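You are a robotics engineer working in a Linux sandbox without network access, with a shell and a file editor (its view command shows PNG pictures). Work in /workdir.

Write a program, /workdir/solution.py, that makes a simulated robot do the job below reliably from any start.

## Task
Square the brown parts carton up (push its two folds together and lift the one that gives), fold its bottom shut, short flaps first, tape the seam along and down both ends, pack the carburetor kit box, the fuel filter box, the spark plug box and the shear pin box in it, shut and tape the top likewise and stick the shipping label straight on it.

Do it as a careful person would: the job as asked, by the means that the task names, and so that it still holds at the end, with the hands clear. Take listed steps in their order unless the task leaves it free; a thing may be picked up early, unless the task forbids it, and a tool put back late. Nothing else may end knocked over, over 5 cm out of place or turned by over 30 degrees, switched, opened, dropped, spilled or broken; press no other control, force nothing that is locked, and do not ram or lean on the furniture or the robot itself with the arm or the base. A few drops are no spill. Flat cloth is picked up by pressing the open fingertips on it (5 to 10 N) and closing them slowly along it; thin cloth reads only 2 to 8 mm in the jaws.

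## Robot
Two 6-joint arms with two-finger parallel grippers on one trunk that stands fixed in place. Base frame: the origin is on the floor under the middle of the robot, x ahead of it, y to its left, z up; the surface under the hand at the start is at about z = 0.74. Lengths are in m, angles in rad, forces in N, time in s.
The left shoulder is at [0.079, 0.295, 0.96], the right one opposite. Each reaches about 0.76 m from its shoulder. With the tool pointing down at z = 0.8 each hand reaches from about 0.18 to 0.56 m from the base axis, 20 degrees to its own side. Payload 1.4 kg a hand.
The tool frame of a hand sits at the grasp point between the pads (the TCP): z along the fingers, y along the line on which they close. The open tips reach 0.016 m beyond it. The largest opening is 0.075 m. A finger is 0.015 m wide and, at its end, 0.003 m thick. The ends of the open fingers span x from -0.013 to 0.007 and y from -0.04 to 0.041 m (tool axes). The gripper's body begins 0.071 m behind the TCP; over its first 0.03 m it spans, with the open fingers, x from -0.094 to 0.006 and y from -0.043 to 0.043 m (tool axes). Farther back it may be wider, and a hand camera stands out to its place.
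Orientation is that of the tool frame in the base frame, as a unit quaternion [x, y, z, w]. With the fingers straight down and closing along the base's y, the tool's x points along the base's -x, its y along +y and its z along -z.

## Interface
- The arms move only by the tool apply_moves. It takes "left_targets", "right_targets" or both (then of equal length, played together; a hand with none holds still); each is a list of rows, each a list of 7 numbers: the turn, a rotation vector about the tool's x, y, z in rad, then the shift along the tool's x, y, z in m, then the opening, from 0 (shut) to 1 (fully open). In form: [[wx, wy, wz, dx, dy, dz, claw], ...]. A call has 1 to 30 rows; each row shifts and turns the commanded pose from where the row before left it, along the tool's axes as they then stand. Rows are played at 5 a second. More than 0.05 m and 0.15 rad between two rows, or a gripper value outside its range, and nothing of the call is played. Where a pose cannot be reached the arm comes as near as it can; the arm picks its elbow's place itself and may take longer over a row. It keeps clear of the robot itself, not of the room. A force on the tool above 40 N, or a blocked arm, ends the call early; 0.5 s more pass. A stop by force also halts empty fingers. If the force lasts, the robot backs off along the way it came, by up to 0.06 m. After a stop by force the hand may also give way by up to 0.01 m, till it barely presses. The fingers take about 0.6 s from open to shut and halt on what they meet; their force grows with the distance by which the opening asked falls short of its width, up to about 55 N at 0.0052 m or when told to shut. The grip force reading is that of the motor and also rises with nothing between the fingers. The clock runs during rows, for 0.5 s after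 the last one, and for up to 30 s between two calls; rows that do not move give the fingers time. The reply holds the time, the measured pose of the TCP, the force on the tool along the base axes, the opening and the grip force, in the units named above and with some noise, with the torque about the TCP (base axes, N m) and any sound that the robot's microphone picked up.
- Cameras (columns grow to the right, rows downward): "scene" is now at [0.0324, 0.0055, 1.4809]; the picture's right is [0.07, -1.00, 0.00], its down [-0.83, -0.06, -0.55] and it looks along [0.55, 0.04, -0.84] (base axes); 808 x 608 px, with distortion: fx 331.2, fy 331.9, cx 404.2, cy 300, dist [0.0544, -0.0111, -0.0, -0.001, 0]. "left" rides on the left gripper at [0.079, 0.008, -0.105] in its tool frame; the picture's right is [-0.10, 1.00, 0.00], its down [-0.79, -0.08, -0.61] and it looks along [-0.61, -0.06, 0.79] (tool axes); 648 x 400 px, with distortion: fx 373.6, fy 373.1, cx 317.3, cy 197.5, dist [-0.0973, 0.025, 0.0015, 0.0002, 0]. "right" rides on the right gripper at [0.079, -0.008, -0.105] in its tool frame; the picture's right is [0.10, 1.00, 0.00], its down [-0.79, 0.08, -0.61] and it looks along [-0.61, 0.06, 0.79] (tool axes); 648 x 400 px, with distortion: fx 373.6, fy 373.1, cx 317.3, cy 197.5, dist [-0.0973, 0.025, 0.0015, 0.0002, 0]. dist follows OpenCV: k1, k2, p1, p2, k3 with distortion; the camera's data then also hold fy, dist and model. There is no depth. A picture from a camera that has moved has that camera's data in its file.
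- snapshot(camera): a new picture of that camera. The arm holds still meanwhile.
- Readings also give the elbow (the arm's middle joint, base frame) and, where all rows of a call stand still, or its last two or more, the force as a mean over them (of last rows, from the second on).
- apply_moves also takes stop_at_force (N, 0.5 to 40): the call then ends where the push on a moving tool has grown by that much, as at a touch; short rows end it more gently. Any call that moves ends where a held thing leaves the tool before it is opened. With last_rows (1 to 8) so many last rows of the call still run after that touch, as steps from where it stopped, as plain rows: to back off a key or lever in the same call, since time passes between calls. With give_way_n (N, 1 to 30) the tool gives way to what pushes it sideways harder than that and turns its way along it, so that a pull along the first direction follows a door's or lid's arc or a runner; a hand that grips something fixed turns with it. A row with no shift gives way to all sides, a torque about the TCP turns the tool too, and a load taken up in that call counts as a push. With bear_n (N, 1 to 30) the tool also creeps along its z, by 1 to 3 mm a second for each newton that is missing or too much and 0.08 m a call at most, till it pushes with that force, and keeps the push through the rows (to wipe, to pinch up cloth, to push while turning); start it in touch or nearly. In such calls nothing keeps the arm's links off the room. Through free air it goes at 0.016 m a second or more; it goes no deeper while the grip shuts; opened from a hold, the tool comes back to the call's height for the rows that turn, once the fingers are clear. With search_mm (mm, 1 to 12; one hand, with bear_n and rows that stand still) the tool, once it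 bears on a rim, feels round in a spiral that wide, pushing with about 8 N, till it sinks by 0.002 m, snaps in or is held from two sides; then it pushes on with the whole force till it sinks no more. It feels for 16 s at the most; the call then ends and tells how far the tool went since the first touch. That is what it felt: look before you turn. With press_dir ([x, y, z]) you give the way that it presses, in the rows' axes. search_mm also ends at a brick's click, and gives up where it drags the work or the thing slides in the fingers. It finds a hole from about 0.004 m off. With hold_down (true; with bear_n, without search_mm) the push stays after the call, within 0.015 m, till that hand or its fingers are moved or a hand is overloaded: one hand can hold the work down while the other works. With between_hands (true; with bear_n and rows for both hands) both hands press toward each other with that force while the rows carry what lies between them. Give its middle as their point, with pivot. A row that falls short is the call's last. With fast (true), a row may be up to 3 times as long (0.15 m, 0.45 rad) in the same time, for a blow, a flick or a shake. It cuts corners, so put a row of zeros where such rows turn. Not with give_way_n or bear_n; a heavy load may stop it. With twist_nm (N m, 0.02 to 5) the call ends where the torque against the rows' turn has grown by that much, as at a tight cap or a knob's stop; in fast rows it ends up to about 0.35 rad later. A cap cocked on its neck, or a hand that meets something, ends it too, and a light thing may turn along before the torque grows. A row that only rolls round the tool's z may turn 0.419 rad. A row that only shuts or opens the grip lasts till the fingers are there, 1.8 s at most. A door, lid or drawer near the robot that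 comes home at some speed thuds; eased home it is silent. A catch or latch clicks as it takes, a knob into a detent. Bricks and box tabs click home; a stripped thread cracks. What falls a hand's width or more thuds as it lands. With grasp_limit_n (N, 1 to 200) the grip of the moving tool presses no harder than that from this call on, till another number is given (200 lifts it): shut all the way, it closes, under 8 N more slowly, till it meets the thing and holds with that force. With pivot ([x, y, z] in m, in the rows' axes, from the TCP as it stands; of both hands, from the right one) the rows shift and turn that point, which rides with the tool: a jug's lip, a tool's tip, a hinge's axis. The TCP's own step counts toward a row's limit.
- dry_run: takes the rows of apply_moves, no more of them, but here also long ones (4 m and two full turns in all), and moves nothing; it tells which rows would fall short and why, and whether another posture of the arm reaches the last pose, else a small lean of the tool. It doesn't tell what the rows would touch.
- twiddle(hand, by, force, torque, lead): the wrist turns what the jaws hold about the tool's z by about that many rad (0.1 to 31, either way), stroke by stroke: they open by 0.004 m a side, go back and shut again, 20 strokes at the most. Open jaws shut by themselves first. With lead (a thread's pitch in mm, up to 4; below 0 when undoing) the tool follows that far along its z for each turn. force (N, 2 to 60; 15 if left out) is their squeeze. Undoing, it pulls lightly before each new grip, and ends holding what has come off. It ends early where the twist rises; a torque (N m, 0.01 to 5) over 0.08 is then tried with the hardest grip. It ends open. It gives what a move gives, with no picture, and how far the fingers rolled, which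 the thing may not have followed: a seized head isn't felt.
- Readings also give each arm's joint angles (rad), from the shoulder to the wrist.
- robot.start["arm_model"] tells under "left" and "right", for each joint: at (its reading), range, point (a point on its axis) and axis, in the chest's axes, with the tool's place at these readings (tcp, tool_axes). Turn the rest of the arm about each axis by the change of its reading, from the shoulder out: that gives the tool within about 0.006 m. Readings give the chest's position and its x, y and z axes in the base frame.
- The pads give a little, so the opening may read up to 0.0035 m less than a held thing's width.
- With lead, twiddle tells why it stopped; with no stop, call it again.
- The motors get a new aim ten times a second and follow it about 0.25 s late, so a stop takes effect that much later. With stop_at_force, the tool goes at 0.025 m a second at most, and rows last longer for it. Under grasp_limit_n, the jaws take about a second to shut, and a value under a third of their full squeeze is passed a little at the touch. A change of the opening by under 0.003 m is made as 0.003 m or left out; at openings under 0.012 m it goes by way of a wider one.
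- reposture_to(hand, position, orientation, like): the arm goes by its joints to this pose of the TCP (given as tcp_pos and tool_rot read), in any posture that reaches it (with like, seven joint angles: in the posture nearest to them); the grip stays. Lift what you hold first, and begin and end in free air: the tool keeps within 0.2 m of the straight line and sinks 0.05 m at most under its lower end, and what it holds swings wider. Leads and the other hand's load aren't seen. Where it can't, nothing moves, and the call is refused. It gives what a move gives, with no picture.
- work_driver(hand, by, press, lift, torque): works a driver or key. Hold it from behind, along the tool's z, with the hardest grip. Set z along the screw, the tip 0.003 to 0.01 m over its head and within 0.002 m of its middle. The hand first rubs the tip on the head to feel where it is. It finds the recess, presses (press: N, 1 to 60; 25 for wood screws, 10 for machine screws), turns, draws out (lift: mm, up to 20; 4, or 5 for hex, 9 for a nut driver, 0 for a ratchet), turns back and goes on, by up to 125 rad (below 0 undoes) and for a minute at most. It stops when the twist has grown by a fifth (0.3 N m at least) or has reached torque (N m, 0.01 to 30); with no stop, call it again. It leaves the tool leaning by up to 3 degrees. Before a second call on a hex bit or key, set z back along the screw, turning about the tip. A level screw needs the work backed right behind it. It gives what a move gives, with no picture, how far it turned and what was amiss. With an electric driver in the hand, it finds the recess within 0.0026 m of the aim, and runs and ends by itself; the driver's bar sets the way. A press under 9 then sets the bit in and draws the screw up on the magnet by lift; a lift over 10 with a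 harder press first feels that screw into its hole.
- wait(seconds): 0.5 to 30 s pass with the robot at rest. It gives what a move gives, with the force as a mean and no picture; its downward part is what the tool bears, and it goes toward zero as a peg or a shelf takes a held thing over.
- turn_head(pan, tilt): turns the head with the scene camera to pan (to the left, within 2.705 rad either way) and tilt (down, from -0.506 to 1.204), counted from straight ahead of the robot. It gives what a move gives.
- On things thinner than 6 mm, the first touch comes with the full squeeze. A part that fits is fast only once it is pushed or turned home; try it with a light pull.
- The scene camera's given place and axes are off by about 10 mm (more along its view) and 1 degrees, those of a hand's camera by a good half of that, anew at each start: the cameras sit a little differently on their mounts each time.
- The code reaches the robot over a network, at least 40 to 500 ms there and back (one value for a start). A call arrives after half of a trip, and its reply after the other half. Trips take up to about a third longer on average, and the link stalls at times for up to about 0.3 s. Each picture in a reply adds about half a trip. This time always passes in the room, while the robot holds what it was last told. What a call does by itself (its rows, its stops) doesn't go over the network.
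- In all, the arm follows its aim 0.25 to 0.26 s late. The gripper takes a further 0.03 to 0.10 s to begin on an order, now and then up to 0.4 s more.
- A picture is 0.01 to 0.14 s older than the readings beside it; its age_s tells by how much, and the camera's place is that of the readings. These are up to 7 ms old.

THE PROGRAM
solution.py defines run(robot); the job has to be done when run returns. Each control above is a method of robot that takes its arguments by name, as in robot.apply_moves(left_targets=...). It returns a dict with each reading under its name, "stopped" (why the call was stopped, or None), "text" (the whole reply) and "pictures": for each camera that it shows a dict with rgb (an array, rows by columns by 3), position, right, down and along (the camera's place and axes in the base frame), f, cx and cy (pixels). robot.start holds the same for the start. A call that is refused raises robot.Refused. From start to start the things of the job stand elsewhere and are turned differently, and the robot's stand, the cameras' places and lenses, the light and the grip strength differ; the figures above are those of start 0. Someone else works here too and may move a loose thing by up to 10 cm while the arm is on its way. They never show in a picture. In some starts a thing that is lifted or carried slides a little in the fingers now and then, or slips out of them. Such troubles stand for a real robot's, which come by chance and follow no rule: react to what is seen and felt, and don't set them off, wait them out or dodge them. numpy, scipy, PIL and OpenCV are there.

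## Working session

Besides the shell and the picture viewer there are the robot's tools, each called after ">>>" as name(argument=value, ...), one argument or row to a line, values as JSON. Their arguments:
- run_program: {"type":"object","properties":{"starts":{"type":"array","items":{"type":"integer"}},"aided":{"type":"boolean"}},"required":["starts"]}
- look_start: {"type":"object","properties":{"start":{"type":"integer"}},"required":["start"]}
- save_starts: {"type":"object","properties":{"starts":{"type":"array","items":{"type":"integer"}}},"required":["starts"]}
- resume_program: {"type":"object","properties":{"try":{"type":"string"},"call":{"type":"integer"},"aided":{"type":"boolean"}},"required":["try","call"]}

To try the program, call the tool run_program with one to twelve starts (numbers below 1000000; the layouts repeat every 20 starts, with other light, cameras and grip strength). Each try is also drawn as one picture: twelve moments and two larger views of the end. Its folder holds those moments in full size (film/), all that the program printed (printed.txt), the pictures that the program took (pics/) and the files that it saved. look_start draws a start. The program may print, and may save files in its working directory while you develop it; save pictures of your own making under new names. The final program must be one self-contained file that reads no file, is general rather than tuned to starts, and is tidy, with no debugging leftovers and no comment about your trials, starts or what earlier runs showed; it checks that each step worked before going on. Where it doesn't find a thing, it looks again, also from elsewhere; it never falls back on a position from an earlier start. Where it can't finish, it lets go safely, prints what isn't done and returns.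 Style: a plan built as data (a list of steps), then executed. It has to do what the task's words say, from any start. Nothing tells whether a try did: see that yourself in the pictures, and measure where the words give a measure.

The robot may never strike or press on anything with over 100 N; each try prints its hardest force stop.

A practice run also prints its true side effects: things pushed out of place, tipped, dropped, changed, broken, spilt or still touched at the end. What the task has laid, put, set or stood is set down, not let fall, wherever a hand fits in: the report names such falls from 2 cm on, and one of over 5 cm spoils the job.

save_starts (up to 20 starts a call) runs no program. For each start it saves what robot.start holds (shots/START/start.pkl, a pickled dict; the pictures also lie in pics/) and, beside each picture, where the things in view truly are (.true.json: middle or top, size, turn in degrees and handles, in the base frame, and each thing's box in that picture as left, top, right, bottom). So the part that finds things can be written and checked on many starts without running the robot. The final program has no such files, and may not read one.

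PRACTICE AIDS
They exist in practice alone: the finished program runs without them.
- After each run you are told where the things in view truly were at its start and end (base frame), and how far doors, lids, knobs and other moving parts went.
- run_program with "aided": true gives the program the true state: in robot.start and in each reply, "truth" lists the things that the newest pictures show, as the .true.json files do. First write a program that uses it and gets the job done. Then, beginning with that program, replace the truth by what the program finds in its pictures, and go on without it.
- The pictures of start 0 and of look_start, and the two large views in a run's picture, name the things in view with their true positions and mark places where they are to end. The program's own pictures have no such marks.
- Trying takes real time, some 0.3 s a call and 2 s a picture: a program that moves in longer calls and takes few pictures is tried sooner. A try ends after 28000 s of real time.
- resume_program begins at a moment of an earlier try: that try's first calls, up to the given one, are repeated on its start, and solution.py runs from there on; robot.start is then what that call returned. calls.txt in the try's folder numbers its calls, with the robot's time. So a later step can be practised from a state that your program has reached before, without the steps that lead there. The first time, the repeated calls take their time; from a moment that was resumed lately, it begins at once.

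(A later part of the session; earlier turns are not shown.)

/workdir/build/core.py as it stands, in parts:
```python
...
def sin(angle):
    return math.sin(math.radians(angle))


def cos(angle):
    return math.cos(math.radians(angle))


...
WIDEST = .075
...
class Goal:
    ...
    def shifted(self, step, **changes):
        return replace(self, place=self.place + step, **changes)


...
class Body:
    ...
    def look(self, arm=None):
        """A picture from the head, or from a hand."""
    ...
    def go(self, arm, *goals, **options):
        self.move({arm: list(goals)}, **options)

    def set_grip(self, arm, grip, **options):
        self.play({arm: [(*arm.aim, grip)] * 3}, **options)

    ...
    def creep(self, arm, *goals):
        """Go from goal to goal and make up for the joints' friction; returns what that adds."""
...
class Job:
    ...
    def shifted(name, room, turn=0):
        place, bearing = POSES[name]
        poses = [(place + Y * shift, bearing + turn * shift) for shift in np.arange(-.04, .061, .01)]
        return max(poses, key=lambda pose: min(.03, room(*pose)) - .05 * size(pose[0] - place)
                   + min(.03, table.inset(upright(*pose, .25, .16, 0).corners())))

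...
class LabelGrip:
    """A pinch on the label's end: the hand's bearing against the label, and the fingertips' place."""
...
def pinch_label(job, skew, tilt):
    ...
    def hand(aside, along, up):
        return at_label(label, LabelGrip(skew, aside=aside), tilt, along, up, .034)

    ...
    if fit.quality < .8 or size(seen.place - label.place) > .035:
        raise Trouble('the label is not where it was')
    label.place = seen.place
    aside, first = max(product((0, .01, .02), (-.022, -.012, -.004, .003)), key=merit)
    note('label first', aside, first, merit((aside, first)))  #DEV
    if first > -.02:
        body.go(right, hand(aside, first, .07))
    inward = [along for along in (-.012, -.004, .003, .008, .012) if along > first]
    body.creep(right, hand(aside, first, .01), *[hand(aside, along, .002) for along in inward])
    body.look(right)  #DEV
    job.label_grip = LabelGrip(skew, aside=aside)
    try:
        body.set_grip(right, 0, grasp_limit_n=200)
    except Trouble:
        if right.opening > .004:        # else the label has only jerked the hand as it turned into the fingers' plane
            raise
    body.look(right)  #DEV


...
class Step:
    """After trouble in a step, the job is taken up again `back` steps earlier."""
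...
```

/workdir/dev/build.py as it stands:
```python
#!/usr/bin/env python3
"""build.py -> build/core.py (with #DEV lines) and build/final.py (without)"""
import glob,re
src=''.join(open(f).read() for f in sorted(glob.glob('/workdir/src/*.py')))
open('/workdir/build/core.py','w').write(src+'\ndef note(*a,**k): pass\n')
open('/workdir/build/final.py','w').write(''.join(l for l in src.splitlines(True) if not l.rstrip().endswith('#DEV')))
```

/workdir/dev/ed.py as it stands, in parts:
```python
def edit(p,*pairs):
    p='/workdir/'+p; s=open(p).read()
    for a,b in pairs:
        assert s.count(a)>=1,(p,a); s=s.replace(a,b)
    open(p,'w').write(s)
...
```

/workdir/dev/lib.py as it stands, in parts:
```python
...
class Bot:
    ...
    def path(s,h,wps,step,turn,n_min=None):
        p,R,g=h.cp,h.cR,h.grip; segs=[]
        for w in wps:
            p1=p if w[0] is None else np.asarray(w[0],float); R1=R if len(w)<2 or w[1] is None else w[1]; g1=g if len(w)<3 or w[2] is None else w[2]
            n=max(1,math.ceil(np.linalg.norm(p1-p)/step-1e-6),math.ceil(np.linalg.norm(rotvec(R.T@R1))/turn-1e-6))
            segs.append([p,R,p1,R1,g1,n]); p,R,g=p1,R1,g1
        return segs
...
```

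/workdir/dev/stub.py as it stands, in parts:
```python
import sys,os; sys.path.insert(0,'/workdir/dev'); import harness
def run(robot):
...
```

```bash
cd /workdir; cat src/90_plan.py; sed -n 150,200p dev/harness.py; cat dev/ed.py
```

```text
# ---------------------------------------------------------------------------------------------
# The plan
# ---------------------------------------------------------------------------------------------

@dataclass
class Step:
    """After trouble in a step, the job is taken up again `back` steps earlier."""
    what: str
    do: callable
    arguments: tuple = ()
    back: int = 0


def shutting(end, *bends):
    return [Step(f'fold the short {end} flaps', fold_short_flaps, (bends,)),
            Step(f'fold the long {end} flaps', fold_long_flaps, back=1)]


def taping(end):
    return [Step(f'turn the tape gun round for the {end}', turn_gun),
            Step(f'take the tape gun for the {end}', take_gun, back=1),
            Step(f'tape the {end}', tape, back=2),
            Step('lay the tape gun down', put_gun),
            Step(f'check the {end} tape', check_tape, back=4)]


PLAN = [
    Step('look round', survey),
    Step('move the boxes out of the way', clear_work_area),
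    Step('raise a flap of the flat carton', raise_flap),
    Step('take the carton by that flap', pinch_flap, back=1),
    Step('square the carton', unfold, back=2),
    Step('stand it bottom up', stand_up, back=3),
    *shutting('bottom', 140, 140),
    *taping('bottom'),
    Step('bring the carton to the middle', shift_carton, ('turning',)),
    Step('tip it on its end', quarter_turn, (1,)),
    Step('tip it upright', quarter_turn, (2,)),
    Step('bring it back for packing', shift_carton, ('working',)),
    Step('spread the near top flap', spread_near_flap),
    *[Step(f'pack the {box.name}', pack, (number,)) for number, box in enumerate(boxes())],
    *shutting('top', 128, 138),
    *taping('top'),
    Step('put the tape gun back', return_gun),
    Step('turn the carton for the label', shift_carton, ('labelling',)),
    Step('take the label', take_label),
    Step('lay the label on the carton', lay_label, back=1),
    Step('press the label on', press_label),
]
ATTEMPTS = 5


def withdraw(job, arm):
    """Stop pushing and lift a hand off the work."""
    if arm.load and arm.opening < .01:
        arm.load = arm.put_back = None
    here = arm.here()
    lifted = [arm.ease(here.shifted(Z * rise), .1) for rise in (.03, .08)]
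    job.body.go(arm, here, *[goal for goal in lifted if leeway(goal.joints(arm.side)) > 0], step=.02)
    job.body.reset_aim(arm)


def set_aside(job, arm):
    if arm.put_back:
        arm.put_back()
    job.park(arm)


def let_go(job):
    """Set down what the hands hold and take them out of the way; tells whether that worked."""
    for _ in range(ATTEMPTS):
        troubles = []
        for action in (withdraw, set_aside):
            for arm in sorted(job.body.arms, key=lambda arm: bool(arm.put_back)):
                try:
                    action(job, arm)
                except Trouble as trouble:
                    troubles.append(trouble)
                    print(f'While letting go: {trouble}.')
        if not troubles:
            return True
    return False


def carry_out(job, number, troubles):
    """Do a step; returns the number of the next one, or None if the job cannot go on."""
    step = PLAN[number]
    try:
        step.do(job, *step.arguments)
        return number + 1
    except Trouble as trouble:
        print(f'Trying to {step.what}: {trouble}.')
        DEV.trouble(trouble)  #DEV
    troubles[number] += 1
    if let_go(job) and troubles[number] < ATTEMPTS:
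        return number - step.back
    if job.label_grip:
        job.body.right.put_back = partial(return_label, job)
        let_go(job)
    print('Not done:', '; '.join(step.what for step in PLAN[number:]) + '.')
    return None


def run(robot):
    job, troubles, number = Job(Body(robot)), Counter(), 0
    while number is not None and number < len(PLAN):
        number = carry_out(job, number, troubles)
    if number is not None:
        print('The carton is packed, taped and labelled.')
        fresh=False; job.view=None; job.body.robot=None; pickle.dump((job,k,S.n,S.truth),open(f'ck{k:02d}_{S.n}.pkl','wb')); job.body.robot=robot
        if k==len(C.PLAN) or (stop is not None and k>=stop): break
        S.k=k; S.step=C.PLAN[k].what; log(f'== {k} {S.step} (call {S.n}, t {S.t:.0f})')
        try: k=C.carry_out(job,k,troubles)
        except Exception as e:
            end=f'FAIL {k} {e!r}'; log(end); log('  @',' < '.join(f'{f.name}:{f.lineno}' for f in traceback.extract_tb(e.__traceback__)[::-1][:5])); break
        if k is None: end=f'FAIL {S.k}'; break
    try:
        if after and end=='done': after(job)
    except Exception as e: end=f'FAIL after: {e!r}'; log(end); log('  @',' < '.join(f'{f.name}:{f.lineno}' for f in traceback.extract_tb(e.__traceback__)[::-1][:5]))
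    try: job.body.look(); job.body.call('turn_head',pan=2.6,tilt=-.5)
    except Exception: pass
    if job.carton and end=='done' and k>21:
        c=true_carton(C.replace(job.carton)); low=[n for n in (b.name for b in job.boxes) if S.truth[n]['centre'][2]-500e-3*S.truth[n]['size'][2]<.744]
        if low: end+=f' BUT ON TABLE {low}'
    log('END',end,f't {S.t:.0f} real {time.time()-t0:.0f}')
def edit(p,*pairs):
    p='/workdir/'+p; s=open(p).read()
    for a,b in pairs:
        assert s.count(a)>=1,(p,a); s=s.replace(a,b)
    open(p,'w').write(s)
def between(p,a,b,new):
    p='/workdir/'+p; s=open(p).read(); i=s.index(a); j=s.index(b,i+1) if b else len(s); open(p,'w').write(s[:i]+new+s[j:])
```

```bash
cd /workdir; python3 dev/views.py 3 0.8 - runs/115_start112/v796_right.pkl runs/115_start112/v798_right.pkl runs/115_start112/v800_right.pkl
```

```text
(no output)
```

View /workdir/pics/a.png

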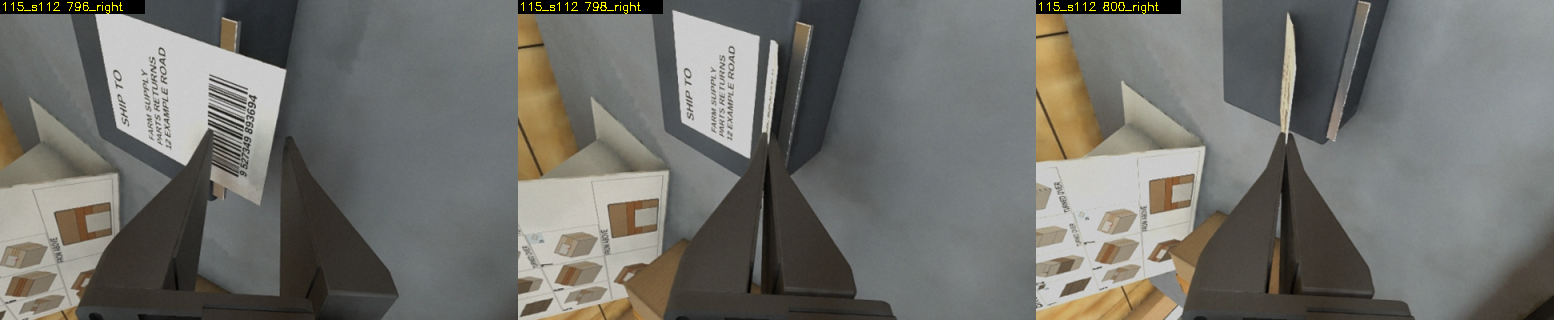

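```bash
cd /workdir; cat > /tmp/e.py <<'EOF'
import sys; sys.path.insert(0,'/workdir/dev')
from ed import *
edit('src/72_label.py',
("""    body.creep(right, hand(aside, first, .01), *[hand(aside, along, .002) for along in inward])
    body.look(right)  #DEV
    job.label_grip = LabelGrip(skew, aside=aside)
""","""    trim = body.creep(right, hand(aside, first, .01), *[hand(aside, along, .002) for along in inward])
    body.look(right)  #DEV
    job.label_grip = LabelGrip(skew, aside=aside)
    bend = math.radians(.75 * (90 - tilt))      # the label's end turns up into the fingers' plane, and the hand follows it
    body.set_grip(right, .012 / WIDEST)
    raised = hand(aside, .038 - .026 * math.cos(bend), .002 + .026 * math.sin(bend))
    body.go(right, raised.shifted(trim, grip=.012 / WIDEST), step=.006)
    body.look(right)  #DEV
"""))
EOF
python3 /tmp/e.py; python3 dev/build.py; grep -n "def shifted" -A4 src/*.py; sed -n 1,80p src/60_job.py
cat > solution.py <<'EOF'
import sys; sys.path.insert(0,'/workdir/dev'); import harness as H
import core as C
def run(robot):
    H.run(robot, strict=True, plan=[C.Step('look round', C.survey), C.Step('take the label', C.take_label), C.Step('label back', C.return_label)])
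EOF
```

```text
src/20_arm.py:120:    def shifted(self, step, **changes):
src/20_arm.py-121-        return replace(self, place=self.place + step, **changes)
src/20_arm.py-122-
src/20_arm.py-123-
src/20_arm.py-124-class Arm:
--
src/60_job.py:97:    def shifted(name, room, turn=0):
src/60_job.py-98-        place, bearing = POSES[name]
src/60_job.py-99-        poses = [(place + Y * shift, bearing + turn * shift) for shift in np.arange(-.04, .061, .01)]
src/60_job.py-100-        return max(poses, key=lambda pose: min(.03, room(*pose)) - .05 * size(pose[0] - place)
src/60_job.py-101-                   + min(.03, table.inset(upright(*pose, .25, .16, 0).corners())))
# ---------------------------------------------------------------------------------------------
# The scene
# ---------------------------------------------------------------------------------------------

PARK = {side: Goal(vec(.26, side * .5, 1.03), tool(side * 30, 25), 1) for side in (1, -1)}
SURVEY = [(.24, -.26, .92, 80, 65, 95), (.48, -.28, .97, 50, 15, -50), (.41, -.12, .94, 10, 60, -110),
          (.38, -.36, .94, 10, 70, -20), (.37, -.17, .92, 10, 70, 15), (.28, .10, .91, 15, 70, 55),
          (.42, -.04, .95, -35, 70, -60), (.49, -.01, 1.04, 85, 60, 85)]
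LOOKOUTS = [(0, 1.), (-.5, 1.15), (.5, 1.15), (-.9, 1.15), (.9, 1.15)]      # the head's pan and tilt
UNSEEN = [upright(vec(.55, 0), 0, .6, 1.4, .09), upright(vec(.75, 0), 0, .3, 1.4, .4)]
POSES = {'working': (vec(.41, -.04, TABLE), -26), 'turning': (vec(.42, 0, TABLE), 0), 'labelling': (vec(.44, .04, TABLE), 10)}


class Job:
    """What is known about the things on the table."""

    def __init__(self, body):
        self.body = body
        self.flat, self.carton = FlatCarton(), None
        self.gun, self.label, self.boxes = Gun(), Label(), boxes()
        self.gun_home = self.gun_sighted = None     # the gun's own place, as the hand and as the head saw it
        self.gun_spot = self.label_grip = self.leaflet = self.table = self.view = None
        self.poses = POSES          # the carton's places and bearings
        self.clutter = False        # the brown pixels of the leaflet, as the head sees it
        self.flaps_begun = False    # after a failed attempt, the short flaps are creased one by one
        self.doubted = NOTHING      # where a thing seemed to have been moved; found there again, it was not

    def blocks(self, *without):
        """Blocks that fill the things which a hand must keep clear of."""
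        things = [self.carton or self.flat, self.gun, *(box for box in self.boxes if not box.packed)]
        blocks = [thing.block() for thing in things if thing.place is not None and thing not in without]
        if self.label.place is not None and self.label not in without:
            blocks += [self.label.feeder(), self.label.block()]
        return blocks + [self.leaflet or UNSEEN[1]]

    def travel(self, arm, goal, *without):
        self.body.travel(arm, goal, self.blocks(*without))

    def park(self, *arms):
        for arm in arms or self.body.arms:
            if size(arm.point() - PARK[arm.side].place) > .02:
                holds_label = arm is self.body.right and self.label_grip
                self.travel(arm, replace(PARK[arm.side], grip=0 if holds_label else 1))
            self.body.reset_aim(arm)

    def find(self, *things):
        """Find things with the head's camera; if need be, to the sides and past a stretched arm."""
        body, missing = self.body, list(things)
        for attempt, (pan, tilt) in enumerate(LOOKOUTS):
            if attempt:
                body.call('turn_head', pan=pan, tilt=tilt)
            if abs(pan) > .5:
                arm = body.left if pan > 0 else body.right
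                self.travel(arm, Goal(vec(.57, 0, 1.14), tool(-arm.side * 30, 85)))
            view = self.view = body.look()
            if abs(pan) > .5:
                self.park(arm)
            for thing in list(missing):
                fit = thing.find(view, [self.gun.block()] if thing in self.boxes and self.gun.place is not None else [])
                note('find', thing.name, fit and (thing.place, float(thing.bearing), round(fit.quality * 100), round(fit.seen * 100)))  #DEV
                if fit:
                    missing.remove(thing)
            if not missing:
                break
        if attempt:
            body.call('turn_head', pan=0, tilt=1.)
        if missing:
            raise Trouble(f'the {missing[0].name} is not to be seen')

    def confirm(self, thing):
        """Look past the waiting hands whether a thing that was just found still shows where it did."""
        views = self.view, self.body.look()
        near = covered(views[1], [thing.block().grown(.06)]) & ~hidden(views[0]) & ~hidden(views[1])
        before, now = map(thing.evidence, views)
        changed = sum((near & (a > .5) & ~binary_dilation(b > -.5, iterations=3)).sum()
                      for a, b in ((before, now), (now, before)))
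        note('confirm', thing.name, int(changed))  #DEV
        if changed > 350 and size(thing.place - self.doubted) > .005:
            self.doubted = thing.place
            raise Trouble(f'the {thing.name} has been moved')
```

>>> run_program(
  starts=[110,112,106,118,113],
  aided=true,
)

```text
start 110: the program ran to its end; ended at 137 s after 84 calls; force stops 0; side effects: none; picture: runs/116_start110/film.png
truly, at the start (base frame, m): brown parts carton middle [0.272, -0.085, 0.742], turned -78.0 degrees; carburetor kit box middle [0.481, 0.024, 0.757], turned 22.0 degrees; brown parts carton inside top [0.226, -0.094, 0.818], turned -78.0 degrees; fuel filter box middle [0.421, 0.347, 0.761], turned 62.0 degrees; spark plug box middle [0.3, 0.142, 0.753], turned -81.0 degrees; shear pin box middle [0.273, 0.265, 0.755], turned -81.0 degrees; shipping label middle [0.565, -0.389, 0.815], turned -80.0 degrees; brown parts carton back wall middle [0.303, -0.231, 0.751], turned to 178.0 degrees (shut 90.0, open 0.0); brown parts carton left top flap middle [0.351, -0.037, 0.748], turned to 0.0 degrees (shut 90.0, open 0.0); brown parts carton back top flap middle [0.392, -0.213, 0.751], turned to 0.0 degrees (shut 90.0, open 0.0); brown parts carton left wall middle [0.266, -0.055, 0.748], turned to 2.0 degrees (shut 90.0, open 0.0); brown parts carton back bottom flap middle [0.213, -0.25, 0.751], turned to 0.0 degrees (shut 90.0, open 0.0); brown parts carton front top flap middle [0.361, -0.066, 0.742], turned to 0.0 degrees (shut 90.0, open 0.0); brown parts carton front bottom flap middle [0.183, -0.104, 0.742], turned to 0.0 degrees (shut 90.0, open 0.0); brown parts carton left bottom flap middle [0.18, -0.073, 0.748], turned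 to 0.0 degrees (shut 90.0, open 0.0); red tape gun middle [0.328, -0.419, 0.769], turned -6.0 degrees
truly, at the end (base frame, m): carburetor kit box middle [0.481, 0.024, 0.757], turned 22.0 degrees; shipping label middle [0.592, -0.391, 0.816], turned -117.0 degrees; label feeder middle [0.591, -0.384, 0.777], turned -80.0 degrees; red tape gun middle [0.328, -0.419, 0.769], turned -6.0 degrees; brown parts carton right top flap middle [0.395, -0.243, 0.744], turned to -0.0 degrees (shut 90.0, open 0.0); brown parts carton back top flap middle [0.392, -0.213, 0.751], turned to 0.0 degrees (shut 90.0, open 0.0); brown parts carton right wall middle [0.309, -0.261, 0.744], turned to 2.0 degrees (shut 90.0, open 0.0); brown parts carton back wall middle [0.303, -0.231, 0.751], turned to 178.0 degrees (shut 90.0, open 0.0)
truly, parts that move: brown parts carton back wall turns from 90 (shut) to 0 (open) degrees: 178 at the start, 178 to 178 on the way, 178 at the end; brown parts carton left top flap turns from 90 (shut) to 0 (open) degrees: 0 at the start, 0 to 0 on the way, 0 at the end; brown parts carton back top flap turns from 90 (shut) to 0 (open) degrees: 0 at the start, 0 to 0 on the way, 0 at the end; brown parts carton left wall turns from 90 (shut) to 0 (open) degrees: 2 at the start, 2 to 2 on the way, 2 at the end; brown parts carton back bottom flap turns from 90 (shut) to 0 (open) degrees: 0 at the start, 0 to 0 on the way, 0 at the end; brown parts carton front top flap turns from 90 (shut) to 0 (open) degrees: 0 at the start, 0 to 0 on the way, 0 at the end; brown parts carton front bottom flap turns from 90 (shut) to 0 (open) degrees: 0 at the start, 0 to 0 on the way, 0 at the end; brown parts carton left bottom flap turns from 90 (shut) to 0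 (open) degrees: 0 at the start, 0 to 0 on the way, 0 at the end

start 112: the program ran to its end; ended at 135 s after 88 calls; force stops 1, the hardest at 53 N; side effects: parcel label is still touched; picture: runs/116_start112/film.png
truly, at the start (base frame, m): brown parts carton middle [0.422, 0.019, 0.742], turned -82.0 degrees; carburetor kit box middle [0.422, 0.247, 0.757], turned -101.0 degrees; brown parts carton inside top [0.375, 0.012, 0.818], turned -82.0 degrees; fuel filter box middle [0.404, 0.355, 0.761], turned 0.0 degrees; spark plug box middle [0.221, 0.347, 0.753], turned -162.0 degrees; shear pin box middle [0.278, 0.185, 0.755], turned 44.0 degrees; shipping label middle [0.392, -0.353, 0.815], turned -91.0 degrees; red tape gun middle [0.346, -0.522, 0.769], turned 6.0 degrees; label feeder middle [0.418, -0.353, 0.777], turned -91.0 degrees; brown parts carton left bottom flap middle [0.331, 0.036, 0.748], turned to 0.0 degrees (shut 90.0, open 0.0); brown parts carton left wall middle [0.418, 0.049, 0.748], turned to 2.0 degrees (shut 90.0, open 0.0); brown parts carton right bottom flap middle [0.36, -0.172, 0.744], turned to -0.0 degrees (shut 90.0, open 0.0); brown parts carton front bottom flap middle [0.331, 0.006, 0.742], turned to 0.0 degrees (shut 90.0, open 0.0); brown parts carton left top flap middle [0.504, 0.061, 0.748], turned to 0.0 degrees (shut 90.0, open 0.0); brown parts carton back bottom flap middle [0.352, -0.142, 0.751], turned to 0.0 degrees (shut 90.0, open 0.0); brown parts carton right wall middle [0.447, -0.16, 0.744], turned to 2.0 degrees (shut 90.0, open 0.0)
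truly, at the end (base frame, m): shipping label middle [0.391, -0.353, 0.831], turned -90.0 degrees; label feeder middle [0.419, -0.353, 0.777], turned -91.0 degrees; brown parts carton right bottom flap middle [0.36, -0.172, 0.744], turned to -0.0 degrees (shut 90.0, open 0.0); brown parts carton back bottom flap middle [0.352, -0.142, 0.751], turned to 0.0 degrees (shut 90.0, open 0.0); brown parts carton back wall middle [0.443, -0.13, 0.751], turned to 178.0 degrees (shut 90.0, open 0.0); brown parts carton right top flap middle [0.533, -0.147, 0.744], turned to -0.0 degrees (shut 90.0, open 0.0); brown parts carton back top flap middle [0.533, -0.117, 0.751], turned to 0.0 degrees (shut 90.0, open 0.0); brown parts carton left wall middle [0.418, 0.049, 0.748], turned to 2.0 degrees (shut 90.0, open 0.0); brown parts carton front top flap middle [0.512, 0.031, 0.742], turned to 0.0 degrees (shut 90.0, open 0.0)
truly, parts that move: brown parts carton left bottom flap turns from 90 (shut) to 0 (open) degrees: 0 at the start, 0 to 0 on the way, 0 at the end; brown parts carton left wall turns from 90 (shut) to 0 (open) degrees: 2 at the start, 2 to 2 on the way, 2 at the end; brown parts carton right bottom flap turns from 90 (shut) to 0 (open) degrees: -0 at the start, -0 to -0 on the way, -0 at the end; brown parts carton front bottom flap turns from 90 (shut) to 0 (open) degrees: 0 at the start, 0 to 0 on the way, 0 at the end; brown parts carton left top flap turns from 90 (shut) to 0 (open) degrees: 0 at the start, 0 to 0 on the way, 0 at the end; brown parts carton back bottom flap turns from 90 (shut) to 0 (open) degrees: 0 at the start, 0 to 0 on the way, 0 at the end; brown parts carton right wall turns from 90 (shut) to 0 (open) degrees: 2 at the start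, 2 to 2 on the way, 2 at the end; brown parts carton back wall turns from 90 (shut) to 0 (open) degrees: 178 at the start, 178 to 178 on the way, 178 at the end

start 106: the program ran to its end; ended at 141 s after 86 calls; force stops 0; side effects: parcel label is still touched; picture: runs/116_start106/film.png
truly, at the start (base frame, m): carburetor kit box middle [0.629, 0.15, 0.757], turned 6.0 degrees; brown parts carton inside top [0.249, -0.147, 0.818], turned -104.0 degrees; fuel filter box middle [0.513, 0.075, 0.761], turned -151.0 degrees; spark plug box middle [0.345, 0.072, 0.753], turned -134.0 degrees; shear pin box middle [0.519, 0.231, 0.755], turned -135.0 degrees; shipping label middle [0.223, -0.471, 0.815], turned -147.0 degrees; brown parts carton back wall middle [0.259, -0.304, 0.751], turned to 178.0 degrees (shut 90.0, open 0.0); brown parts carton back top flap middle [0.348, -0.326, 0.751], turned to 0.0 degrees (shut 90.0, open 0.0); brown parts carton front top flap middle [0.384, -0.181, 0.742], turned to 0.0 degrees (shut 90.0, open 0.0); brown parts carton left wall middle [0.302, -0.129, 0.748], turned to 2.0 degrees (shut 90.0, open 0.0); brown parts carton left top flap middle [0.387, -0.151, 0.748], turned to 0.0 degrees (shut 90.0, open 0.0); brown parts carton back bottom flap middle [0.17, -0.282, 0.751], turned to 0.0 degrees (shut 90.0, open 0.0); brown parts carton front bottom flap middle [0.207, -0.137, 0.742], turned to 0.0 degrees (shut 90.0, open 0.0); brown parts carton left bottom flap middle [0.218, -0.108, 0.748], turned to 0.0 degrees (shut 90.0, open 0.0); label feeder middle [0.238, -0.493, 0.777], turned -147.0 degrees; carton leaflet middle [0.614, -0.409, 0.873], turned -137.0 degrees
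truly, at the end (base frame, m): shipping label middle [0.227, -0.476, 0.825], turned -145.0 degrees; label feeder middle [0.238, -0.493, 0.777], turned -147.0 degrees; brown parts carton right wall middle [0.252, -0.334, 0.744], turned to 2.0 degrees (shut 90.0, open 0.0); brown parts carton back wall middle [0.259, -0.304, 0.751], turned to 178.0 degrees (shut 90.0, open 0.0); brown parts carton back bottom flap middle [0.17, -0.282, 0.751], turned to 0.0 degrees (shut 90.0, open 0.0); brown parts carton back top flap middle [0.348, -0.326, 0.751], turned to 0.0 degrees (shut 90.0, open 0.0); carton leaflet middle [0.614, -0.409, 0.873], turned -137.0 degrees
truly, parts that move: brown parts carton back wall turns from 90 (shut) to 0 (open) degrees: 178 at the start, 178 to 178 on the way, 178 at the end; brown parts carton back top flap turns from 90 (shut) to 0 (open) degrees: 0 at the start, 0 to 0 on the way, 0 at the end; brown parts carton front top flap turns from 90 (shut) to 0 (open) degrees: 0 at the start, 0 to 0 on the way, 0 at the end; brown parts carton left wall turns from 90 (shut) to 0 (open) degrees: 2 at the start, 2 to 2 on the way, 2 at the end; brown parts carton left top flap turns from 90 (shut) to 0 (open) degrees: 0 at the start, 0 to 0 on the way, 0 at the end; brown parts carton back bottom flap turns from 90 (shut) to 0 (open) degrees: 0 at the start, 0 to 0 on the way, 0 at the end; brown parts carton front bottom flap turns from 90 (shut) to 0 (open) degrees: 0 at the start, 0 to 0 on the way, 0 at the end; brown parts carton left bottom flap turns from 90 (shut) to 0 (open) degrees: 0 at the start, 0 to 0 on the way, 0 at the end

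start 118: the program ran to its end; ended at 134 s after 90 calls; force stops 0; side effects: none; picture: runs/116_start118/film.png
truly, at the start (base frame, m): brown parts carton middle [0.42, 0.105, 0.742], turned -67.0 degrees; carburetor kit box middle [0.447, 0.335, 0.757], turned -79.0 degrees; brown parts carton inside top [0.376, 0.086, 0.818], turned -67.0 degrees; fuel filter box middle [0.6, 0.307, 0.761], turned 14.0 degrees; spark plug box middle [0.323, 0.305, 0.753], turned -12.0 degrees; shear pin box middle [0.336, 0.403, 0.755], turned -5.0 degrees; shipping label middle [0.698, -0.182, 0.815], turned -110.0 degrees; brown parts carton front bottom flap middle [0.336, 0.069, 0.742], turned to 0.0 degrees (shut 90.0, open 0.0); brown parts carton left bottom flap middle [0.327, 0.098, 0.748], turned to 0.0 degrees (shut 90.0, open 0.0); brown parts carton back bottom flap middle [0.394, -0.069, 0.751], turned to 0.0 degrees (shut 90.0, open 0.0); brown parts carton left wall middle [0.408, 0.132, 0.748], turned to 2.0 degrees (shut 90.0, open 0.0); brown parts carton back wall middle [0.478, -0.033, 0.751], turned to 178.0 degrees (shut 90.0, open 0.0); brown parts carton left top flap middle [0.489, 0.166, 0.748], turned to 0.0 degrees (shut 90.0, open 0.0); brown parts carton front top flap middle [0.504, 0.14, 0.742], turned to 0.0 degrees (shut 90.0, open 0.0); brown parts carton back top flap middle [0.562, 0.002, 0.751], turned to 0.0 degrees (shut 90.0, open 0.0); red tape gun middle [0.437, -0.354, 0.769], turned -23.0 degrees
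truly, at the end (base frame, m): shipping label middle [0.697, -0.176, 0.815], turned -110.0 degrees; label feeder middle [0.723, -0.191, 0.777], turned -110.0 degrees; brown parts carton right top flap middle [0.57, -0.027, 0.744], turned to -0.0 degrees (shut 90.0, open 0.0); brown parts carton right wall middle [0.49, -0.061, 0.744], turned to 2.0 degrees (shut 90.0, open 0.0); brown parts carton back top flap middle [0.562, 0.002, 0.751], turned to 0.0 degrees (shut 90.0, open 0.0); brown parts carton back wall middle [0.478, -0.033, 0.751], turned to 178.0 degrees (shut 90.0, open 0.0); red tape gun middle [0.437, -0.354, 0.769], turned -23.0 degrees; carton leaflet middle [0.821, 0.169, 0.873], turned -100.0 degrees
truly, parts that move: brown parts carton front bottom flap turns from 90 (shut) to 0 (open) degrees: 0 at the start, 0 to 0 on the way, 0 at the end; brown parts carton left bottom flap turns from 90 (shut) to 0 (open) degrees: 0 at the start, 0 to 0 on the way, 0 at the end; brown parts carton back bottom flap turns from 90 (shut) to 0 (open) degrees: 0 at the start, 0 to 0 on the way, 0 at the end; brown parts carton left wall turns from 90 (shut) to 0 (open) degrees: 2 at the start, 2 to 2 on the way, 2 at the end; brown parts carton back wall turns from 90 (shut) to 0 (open) degrees: 178 at the start, 178 to 178 on the way, 178 at the end; brown parts carton left top flap turns from 90 (shut) to 0 (open) degrees: 0 at the start, 0 to 0 on the way, 0 at the end; brown parts carton front top flap turns from 90 (shut) to 0 (open) degrees: 0 at the start, 0 to 0 on the way, 0 at the end; brown parts carton back top flap turns from 90 (shut) to 0 (open) degrees: 0 at the start, 0 to 0 on the way, 0 at the end

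start 113: the program ran to its end; ended at 141 s after 90 calls; force stops 0; side effects: none; picture: runs/116_start113/film.png
truly, at the start (base frame, m): brown parts carton middle [0.38, 0.065, 0.742], turned -90.0 degrees; carburetor kit box middle [0.384, 0.374, 0.757], turned -177.0 degrees; brown parts carton inside top [0.333, 0.065, 0.818], turned -90.0 degrees; fuel filter box middle [0.339, 0.259, 0.761], turned -61.0 degrees; spark plug box middle [0.286, 0.465, 0.753], turned 158.0 degrees; shear pin box middle [0.547, 0.32, 0.755], turned -17.0 degrees; shipping label middle [0.55, -0.255, 0.815], turned -90.0 degrees; brown parts carton back bottom flap middle [0.289, -0.085, 0.751], turned to 0.0 degrees (shut 90.0, open 0.0); brown parts carton front bottom flap middle [0.289, 0.065, 0.742], turned to 0.0 degrees (shut 90.0, open 0.0); brown parts carton back wall middle [0.38, -0.085, 0.751], turned to 178.0 degrees (shut 90.0, open 0.0); brown parts carton left bottom flap middle [0.293, 0.095, 0.748], turned to 0.0 degrees (shut 90.0, open 0.0); brown parts carton left wall middle [0.38, 0.095, 0.748], turned to 2.0 degrees (shut 90.0, open 0.0); brown parts carton back top flap middle [0.471, -0.085, 0.751], turned to 0.0 degrees (shut 90.0, open 0.0); brown parts carton front top flap middle [0.471, 0.065, 0.742], turned to 0.0 degrees (shut 90.0, open 0.0); brown parts carton left top flap middle [0.467, 0.095, 0.748], turned to 0.0 degrees (shut 90.0, open 0.0); label feeder middle [0.576, -0.255, 0.777], turned -90.0 degrees
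truly, at the end (base frame, m): shipping label middle [0.547, -0.256, 0.815], turned -90.0 degrees; label feeder middle [0.576, -0.255, 0.777], turned -90.0 degrees; red tape gun middle [0.389, -0.391, 0.769], turned 2.0 degrees; brown parts carton right top flap middle [0.467, -0.115, 0.744], turned to -0.0 degrees (shut 90.0, open 0.0); brown parts carton right wall middle [0.38, -0.115, 0.744], turned to 2.0 degrees (shut 90.0, open 0.0); brown parts carton back top flap middle [0.471, -0.085, 0.751], turned to 0.0 degrees (shut 90.0, open 0.0); brown parts carton back wall middle [0.38, -0.085, 0.751], turned to 178.0 degrees (shut 90.0, open 0.0); carton leaflet middle [0.729, 0.08, 0.873], turned -90.0 degrees
truly, parts that move: brown parts carton back bottom flap turns from 90 (shut) to 0 (open) degrees: 0 at the start, 0 to 0 on the way, 0 at the end; brown parts carton front bottom flap turns from 90 (shut) to 0 (open) degrees: 0 at the start, 0 to 0 on the way, 0 at the end; brown parts carton back wall turns from 90 (shut) to 0 (open) degrees: 178 at the start, 178 to 178 on the way, 178 at the end; brown parts carton left bottom flap turns from 90 (shut) to 0 (open) degrees: 0 at the start, 0 to 0 on the way, 0 at the end; brown parts carton left wall turns from 90 (shut) to 0 (open) degrees: 2 at the start, 2 to 2 on the way, 2 at the end; brown parts carton back top flap turns from 90 (shut) to 0 (open) degrees: 0 at the start, 0 to 0 on the way, 0 at the end; brown parts carton front top flap turns from 90 (shut) to 0 (open) degrees: 0 at the start, 0 to 0 on the way, 0 at the end; brown parts carton left top flap turns from 90 (shut) to 0 (open) degrees: 0 at the start, 0 to 0 on the way, 0 at the end
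```

```bash
cd /workdir; for s in 110 112 106 118 113; do echo "-- $s"; grep "    label " runs/116_start$s/log.txt | head -1; grep -B9 "left behind" runs/116_start$s/log.txt | grep -v miss | grep -v GAP| grep -v look | cut -d'|' -f1 | cut -c1-130; done; python3 dev/views.py 3 0.7 - $(for s in 112 110; do ls runs/116_start$s/v*_right.pkl | tail -4 | head -3; done)
```

```text
-- 110
    label 0 32 [10,-5,-6] 660m 100
#75 R 514,-397,809 e-3,0,0 o12   
#76 R 514,-397,813 e-9,-1,-13 o12   
#78 R 514,-398,814 e-8,-2,-11 o0   
#80 R 523,-398,899 e-3,-2,-10 o0   
    left behind 99 
-- 112
    label 0 32 [8,-5,-7] -216m 100
#75 R 348,-348,809 e-5,2,-2 o13   
#76 R 353,-350,822 e-7,0,-6 o12   
#78 R 362,-351,834 e0,-1,5 o0   
#80 R 359,-348,904 e-3,0,-4 o0   
    left behind 0 
-- 106
    label -20 32 [-10,-2,-11] -559m 97
-- 118
    label 0 50 [13,-3,-10] 216m 99
#75 R 659,-161,809 e-1,1,6 o12   
#76 R 659,-160,813 e-3,2,-2 o12   
#78 R 663,-162,824 e0,1,9 o0   
#80 R 664,-163,890 e-3,-1,-15 o0   
    left behind 0 
-- 113
    label 0 50 [6,-3,-5] -16m 100
#75 R 510,-243,812 e-2,1,1 o12   
#76 R 511,-243,815 e-4,1,-7 o12   
#78 R 520,-242,834 e4,2,9 o0   
#80 R 520,-245,903 e-1,-1,-7 o0   
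    left behind 0 
```

View /workdir/pics/a.png

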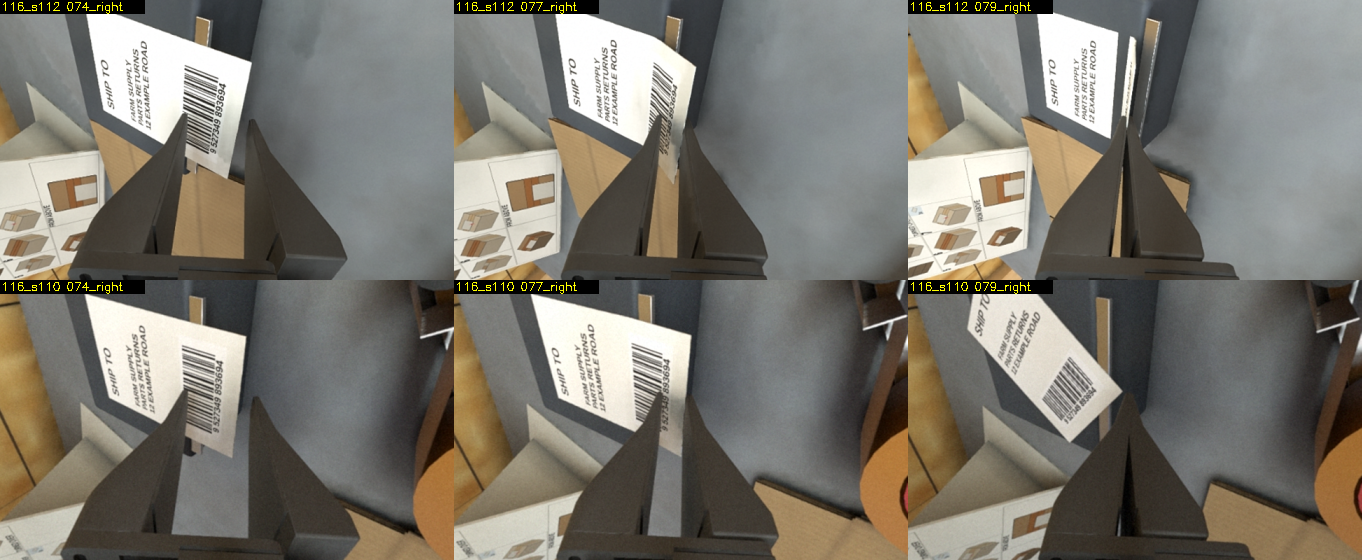

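```bash
cd /workdir; cp keep/src_115/72_label.py src/72_label.py; python3 dev/build.py; diff build/final.py keep/final_115.py && echo same; grep -A40 "== 1 " runs/116_start106/log.txt | grep -v GAP | cut -d'|' -f1 | cut -c1-170; grep -A12 "== 2 " runs/116_start112/log.txt | cut -d'|' -f1 | cut -c1-170
```

```text
same
== 1 take the label (call 72, t 126)
#73 look scene 
    find shipping label ([220,-474,815] -56.8 96 98)
#74 R 170,-432,888 e1,0,-1 o34   
#75 wait   
#76 look right 
    label -20 32 [-10,-2,-11] -559m 97
    label first 10m 3m 130m
#77 R 185,-425,871 e-4,0,-3 o34   
#78 R 191,-425,813 e2,0,0 o34   
    miss [-2,0,1]
#79 R 194,-429,806 e2,1,0 o34   
    miss [-2,-1,0]
#80 R 193,-432,806 e1,1,-1 o34   
    miss [1,-1,0]
#81 look right 
#82 R 194,-436,815 e1,-1,8 o13   
#83 R 196,-440,822 e-1,0,-2 o12 stopped in row 4 (right hand): the held thing left the tool; the commanded pose is now the  
  print: Trying to take the label: a move ended early (stopped in row 4 (right hand): the held thing left the tool; the commanded
TROUBLE 1 Trouble('a move ended early (stopped in row 4 (right hand): the held thing left the tool; the commanded pose is now the measured one)')
  @ play:607 < move:636 < go:639 < pinch_label:2628 < take_label:2645
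#84 look scene 
FAIL 1 RuntimeError('stop at trouble')
  @ trouble:123 < carry_out:2828 < run:153
#85 look scene 
#86 turn_head   
END FAIL 1 RuntimeError('stop at trouble') t 141 real 181
== 2 label back (call 83, t 126)
#84 R 350,-348,910 e-2,0,-1 o0   
#85 R 350,-351,833 e0,-3,21 o0 stopped in row 13 (right hand): the force on the tool passed its limit at 53 N (the readin  
  print: Trying to label back: a move ended early (stopped in row 13 (right hand): the force on the tool passed its limit at 53 N
TROUBLE 2 Trouble('a move ended early (stopped in row 13 (right hand): the force on the tool passed its limit at 53 N (the readings are from after the stop); the commande
  @ play:607 < move:636 < go:639 < return_label:2661 < carry_out:2824
#86 look scene 
FAIL 2 RuntimeError('stop at trouble')
  @ trouble:123 < carry_out:2828 < run:153
#87 look scene 
#88 turn_head   
END FAIL 2 RuntimeError('stop at trouble') t 135 real 186
```

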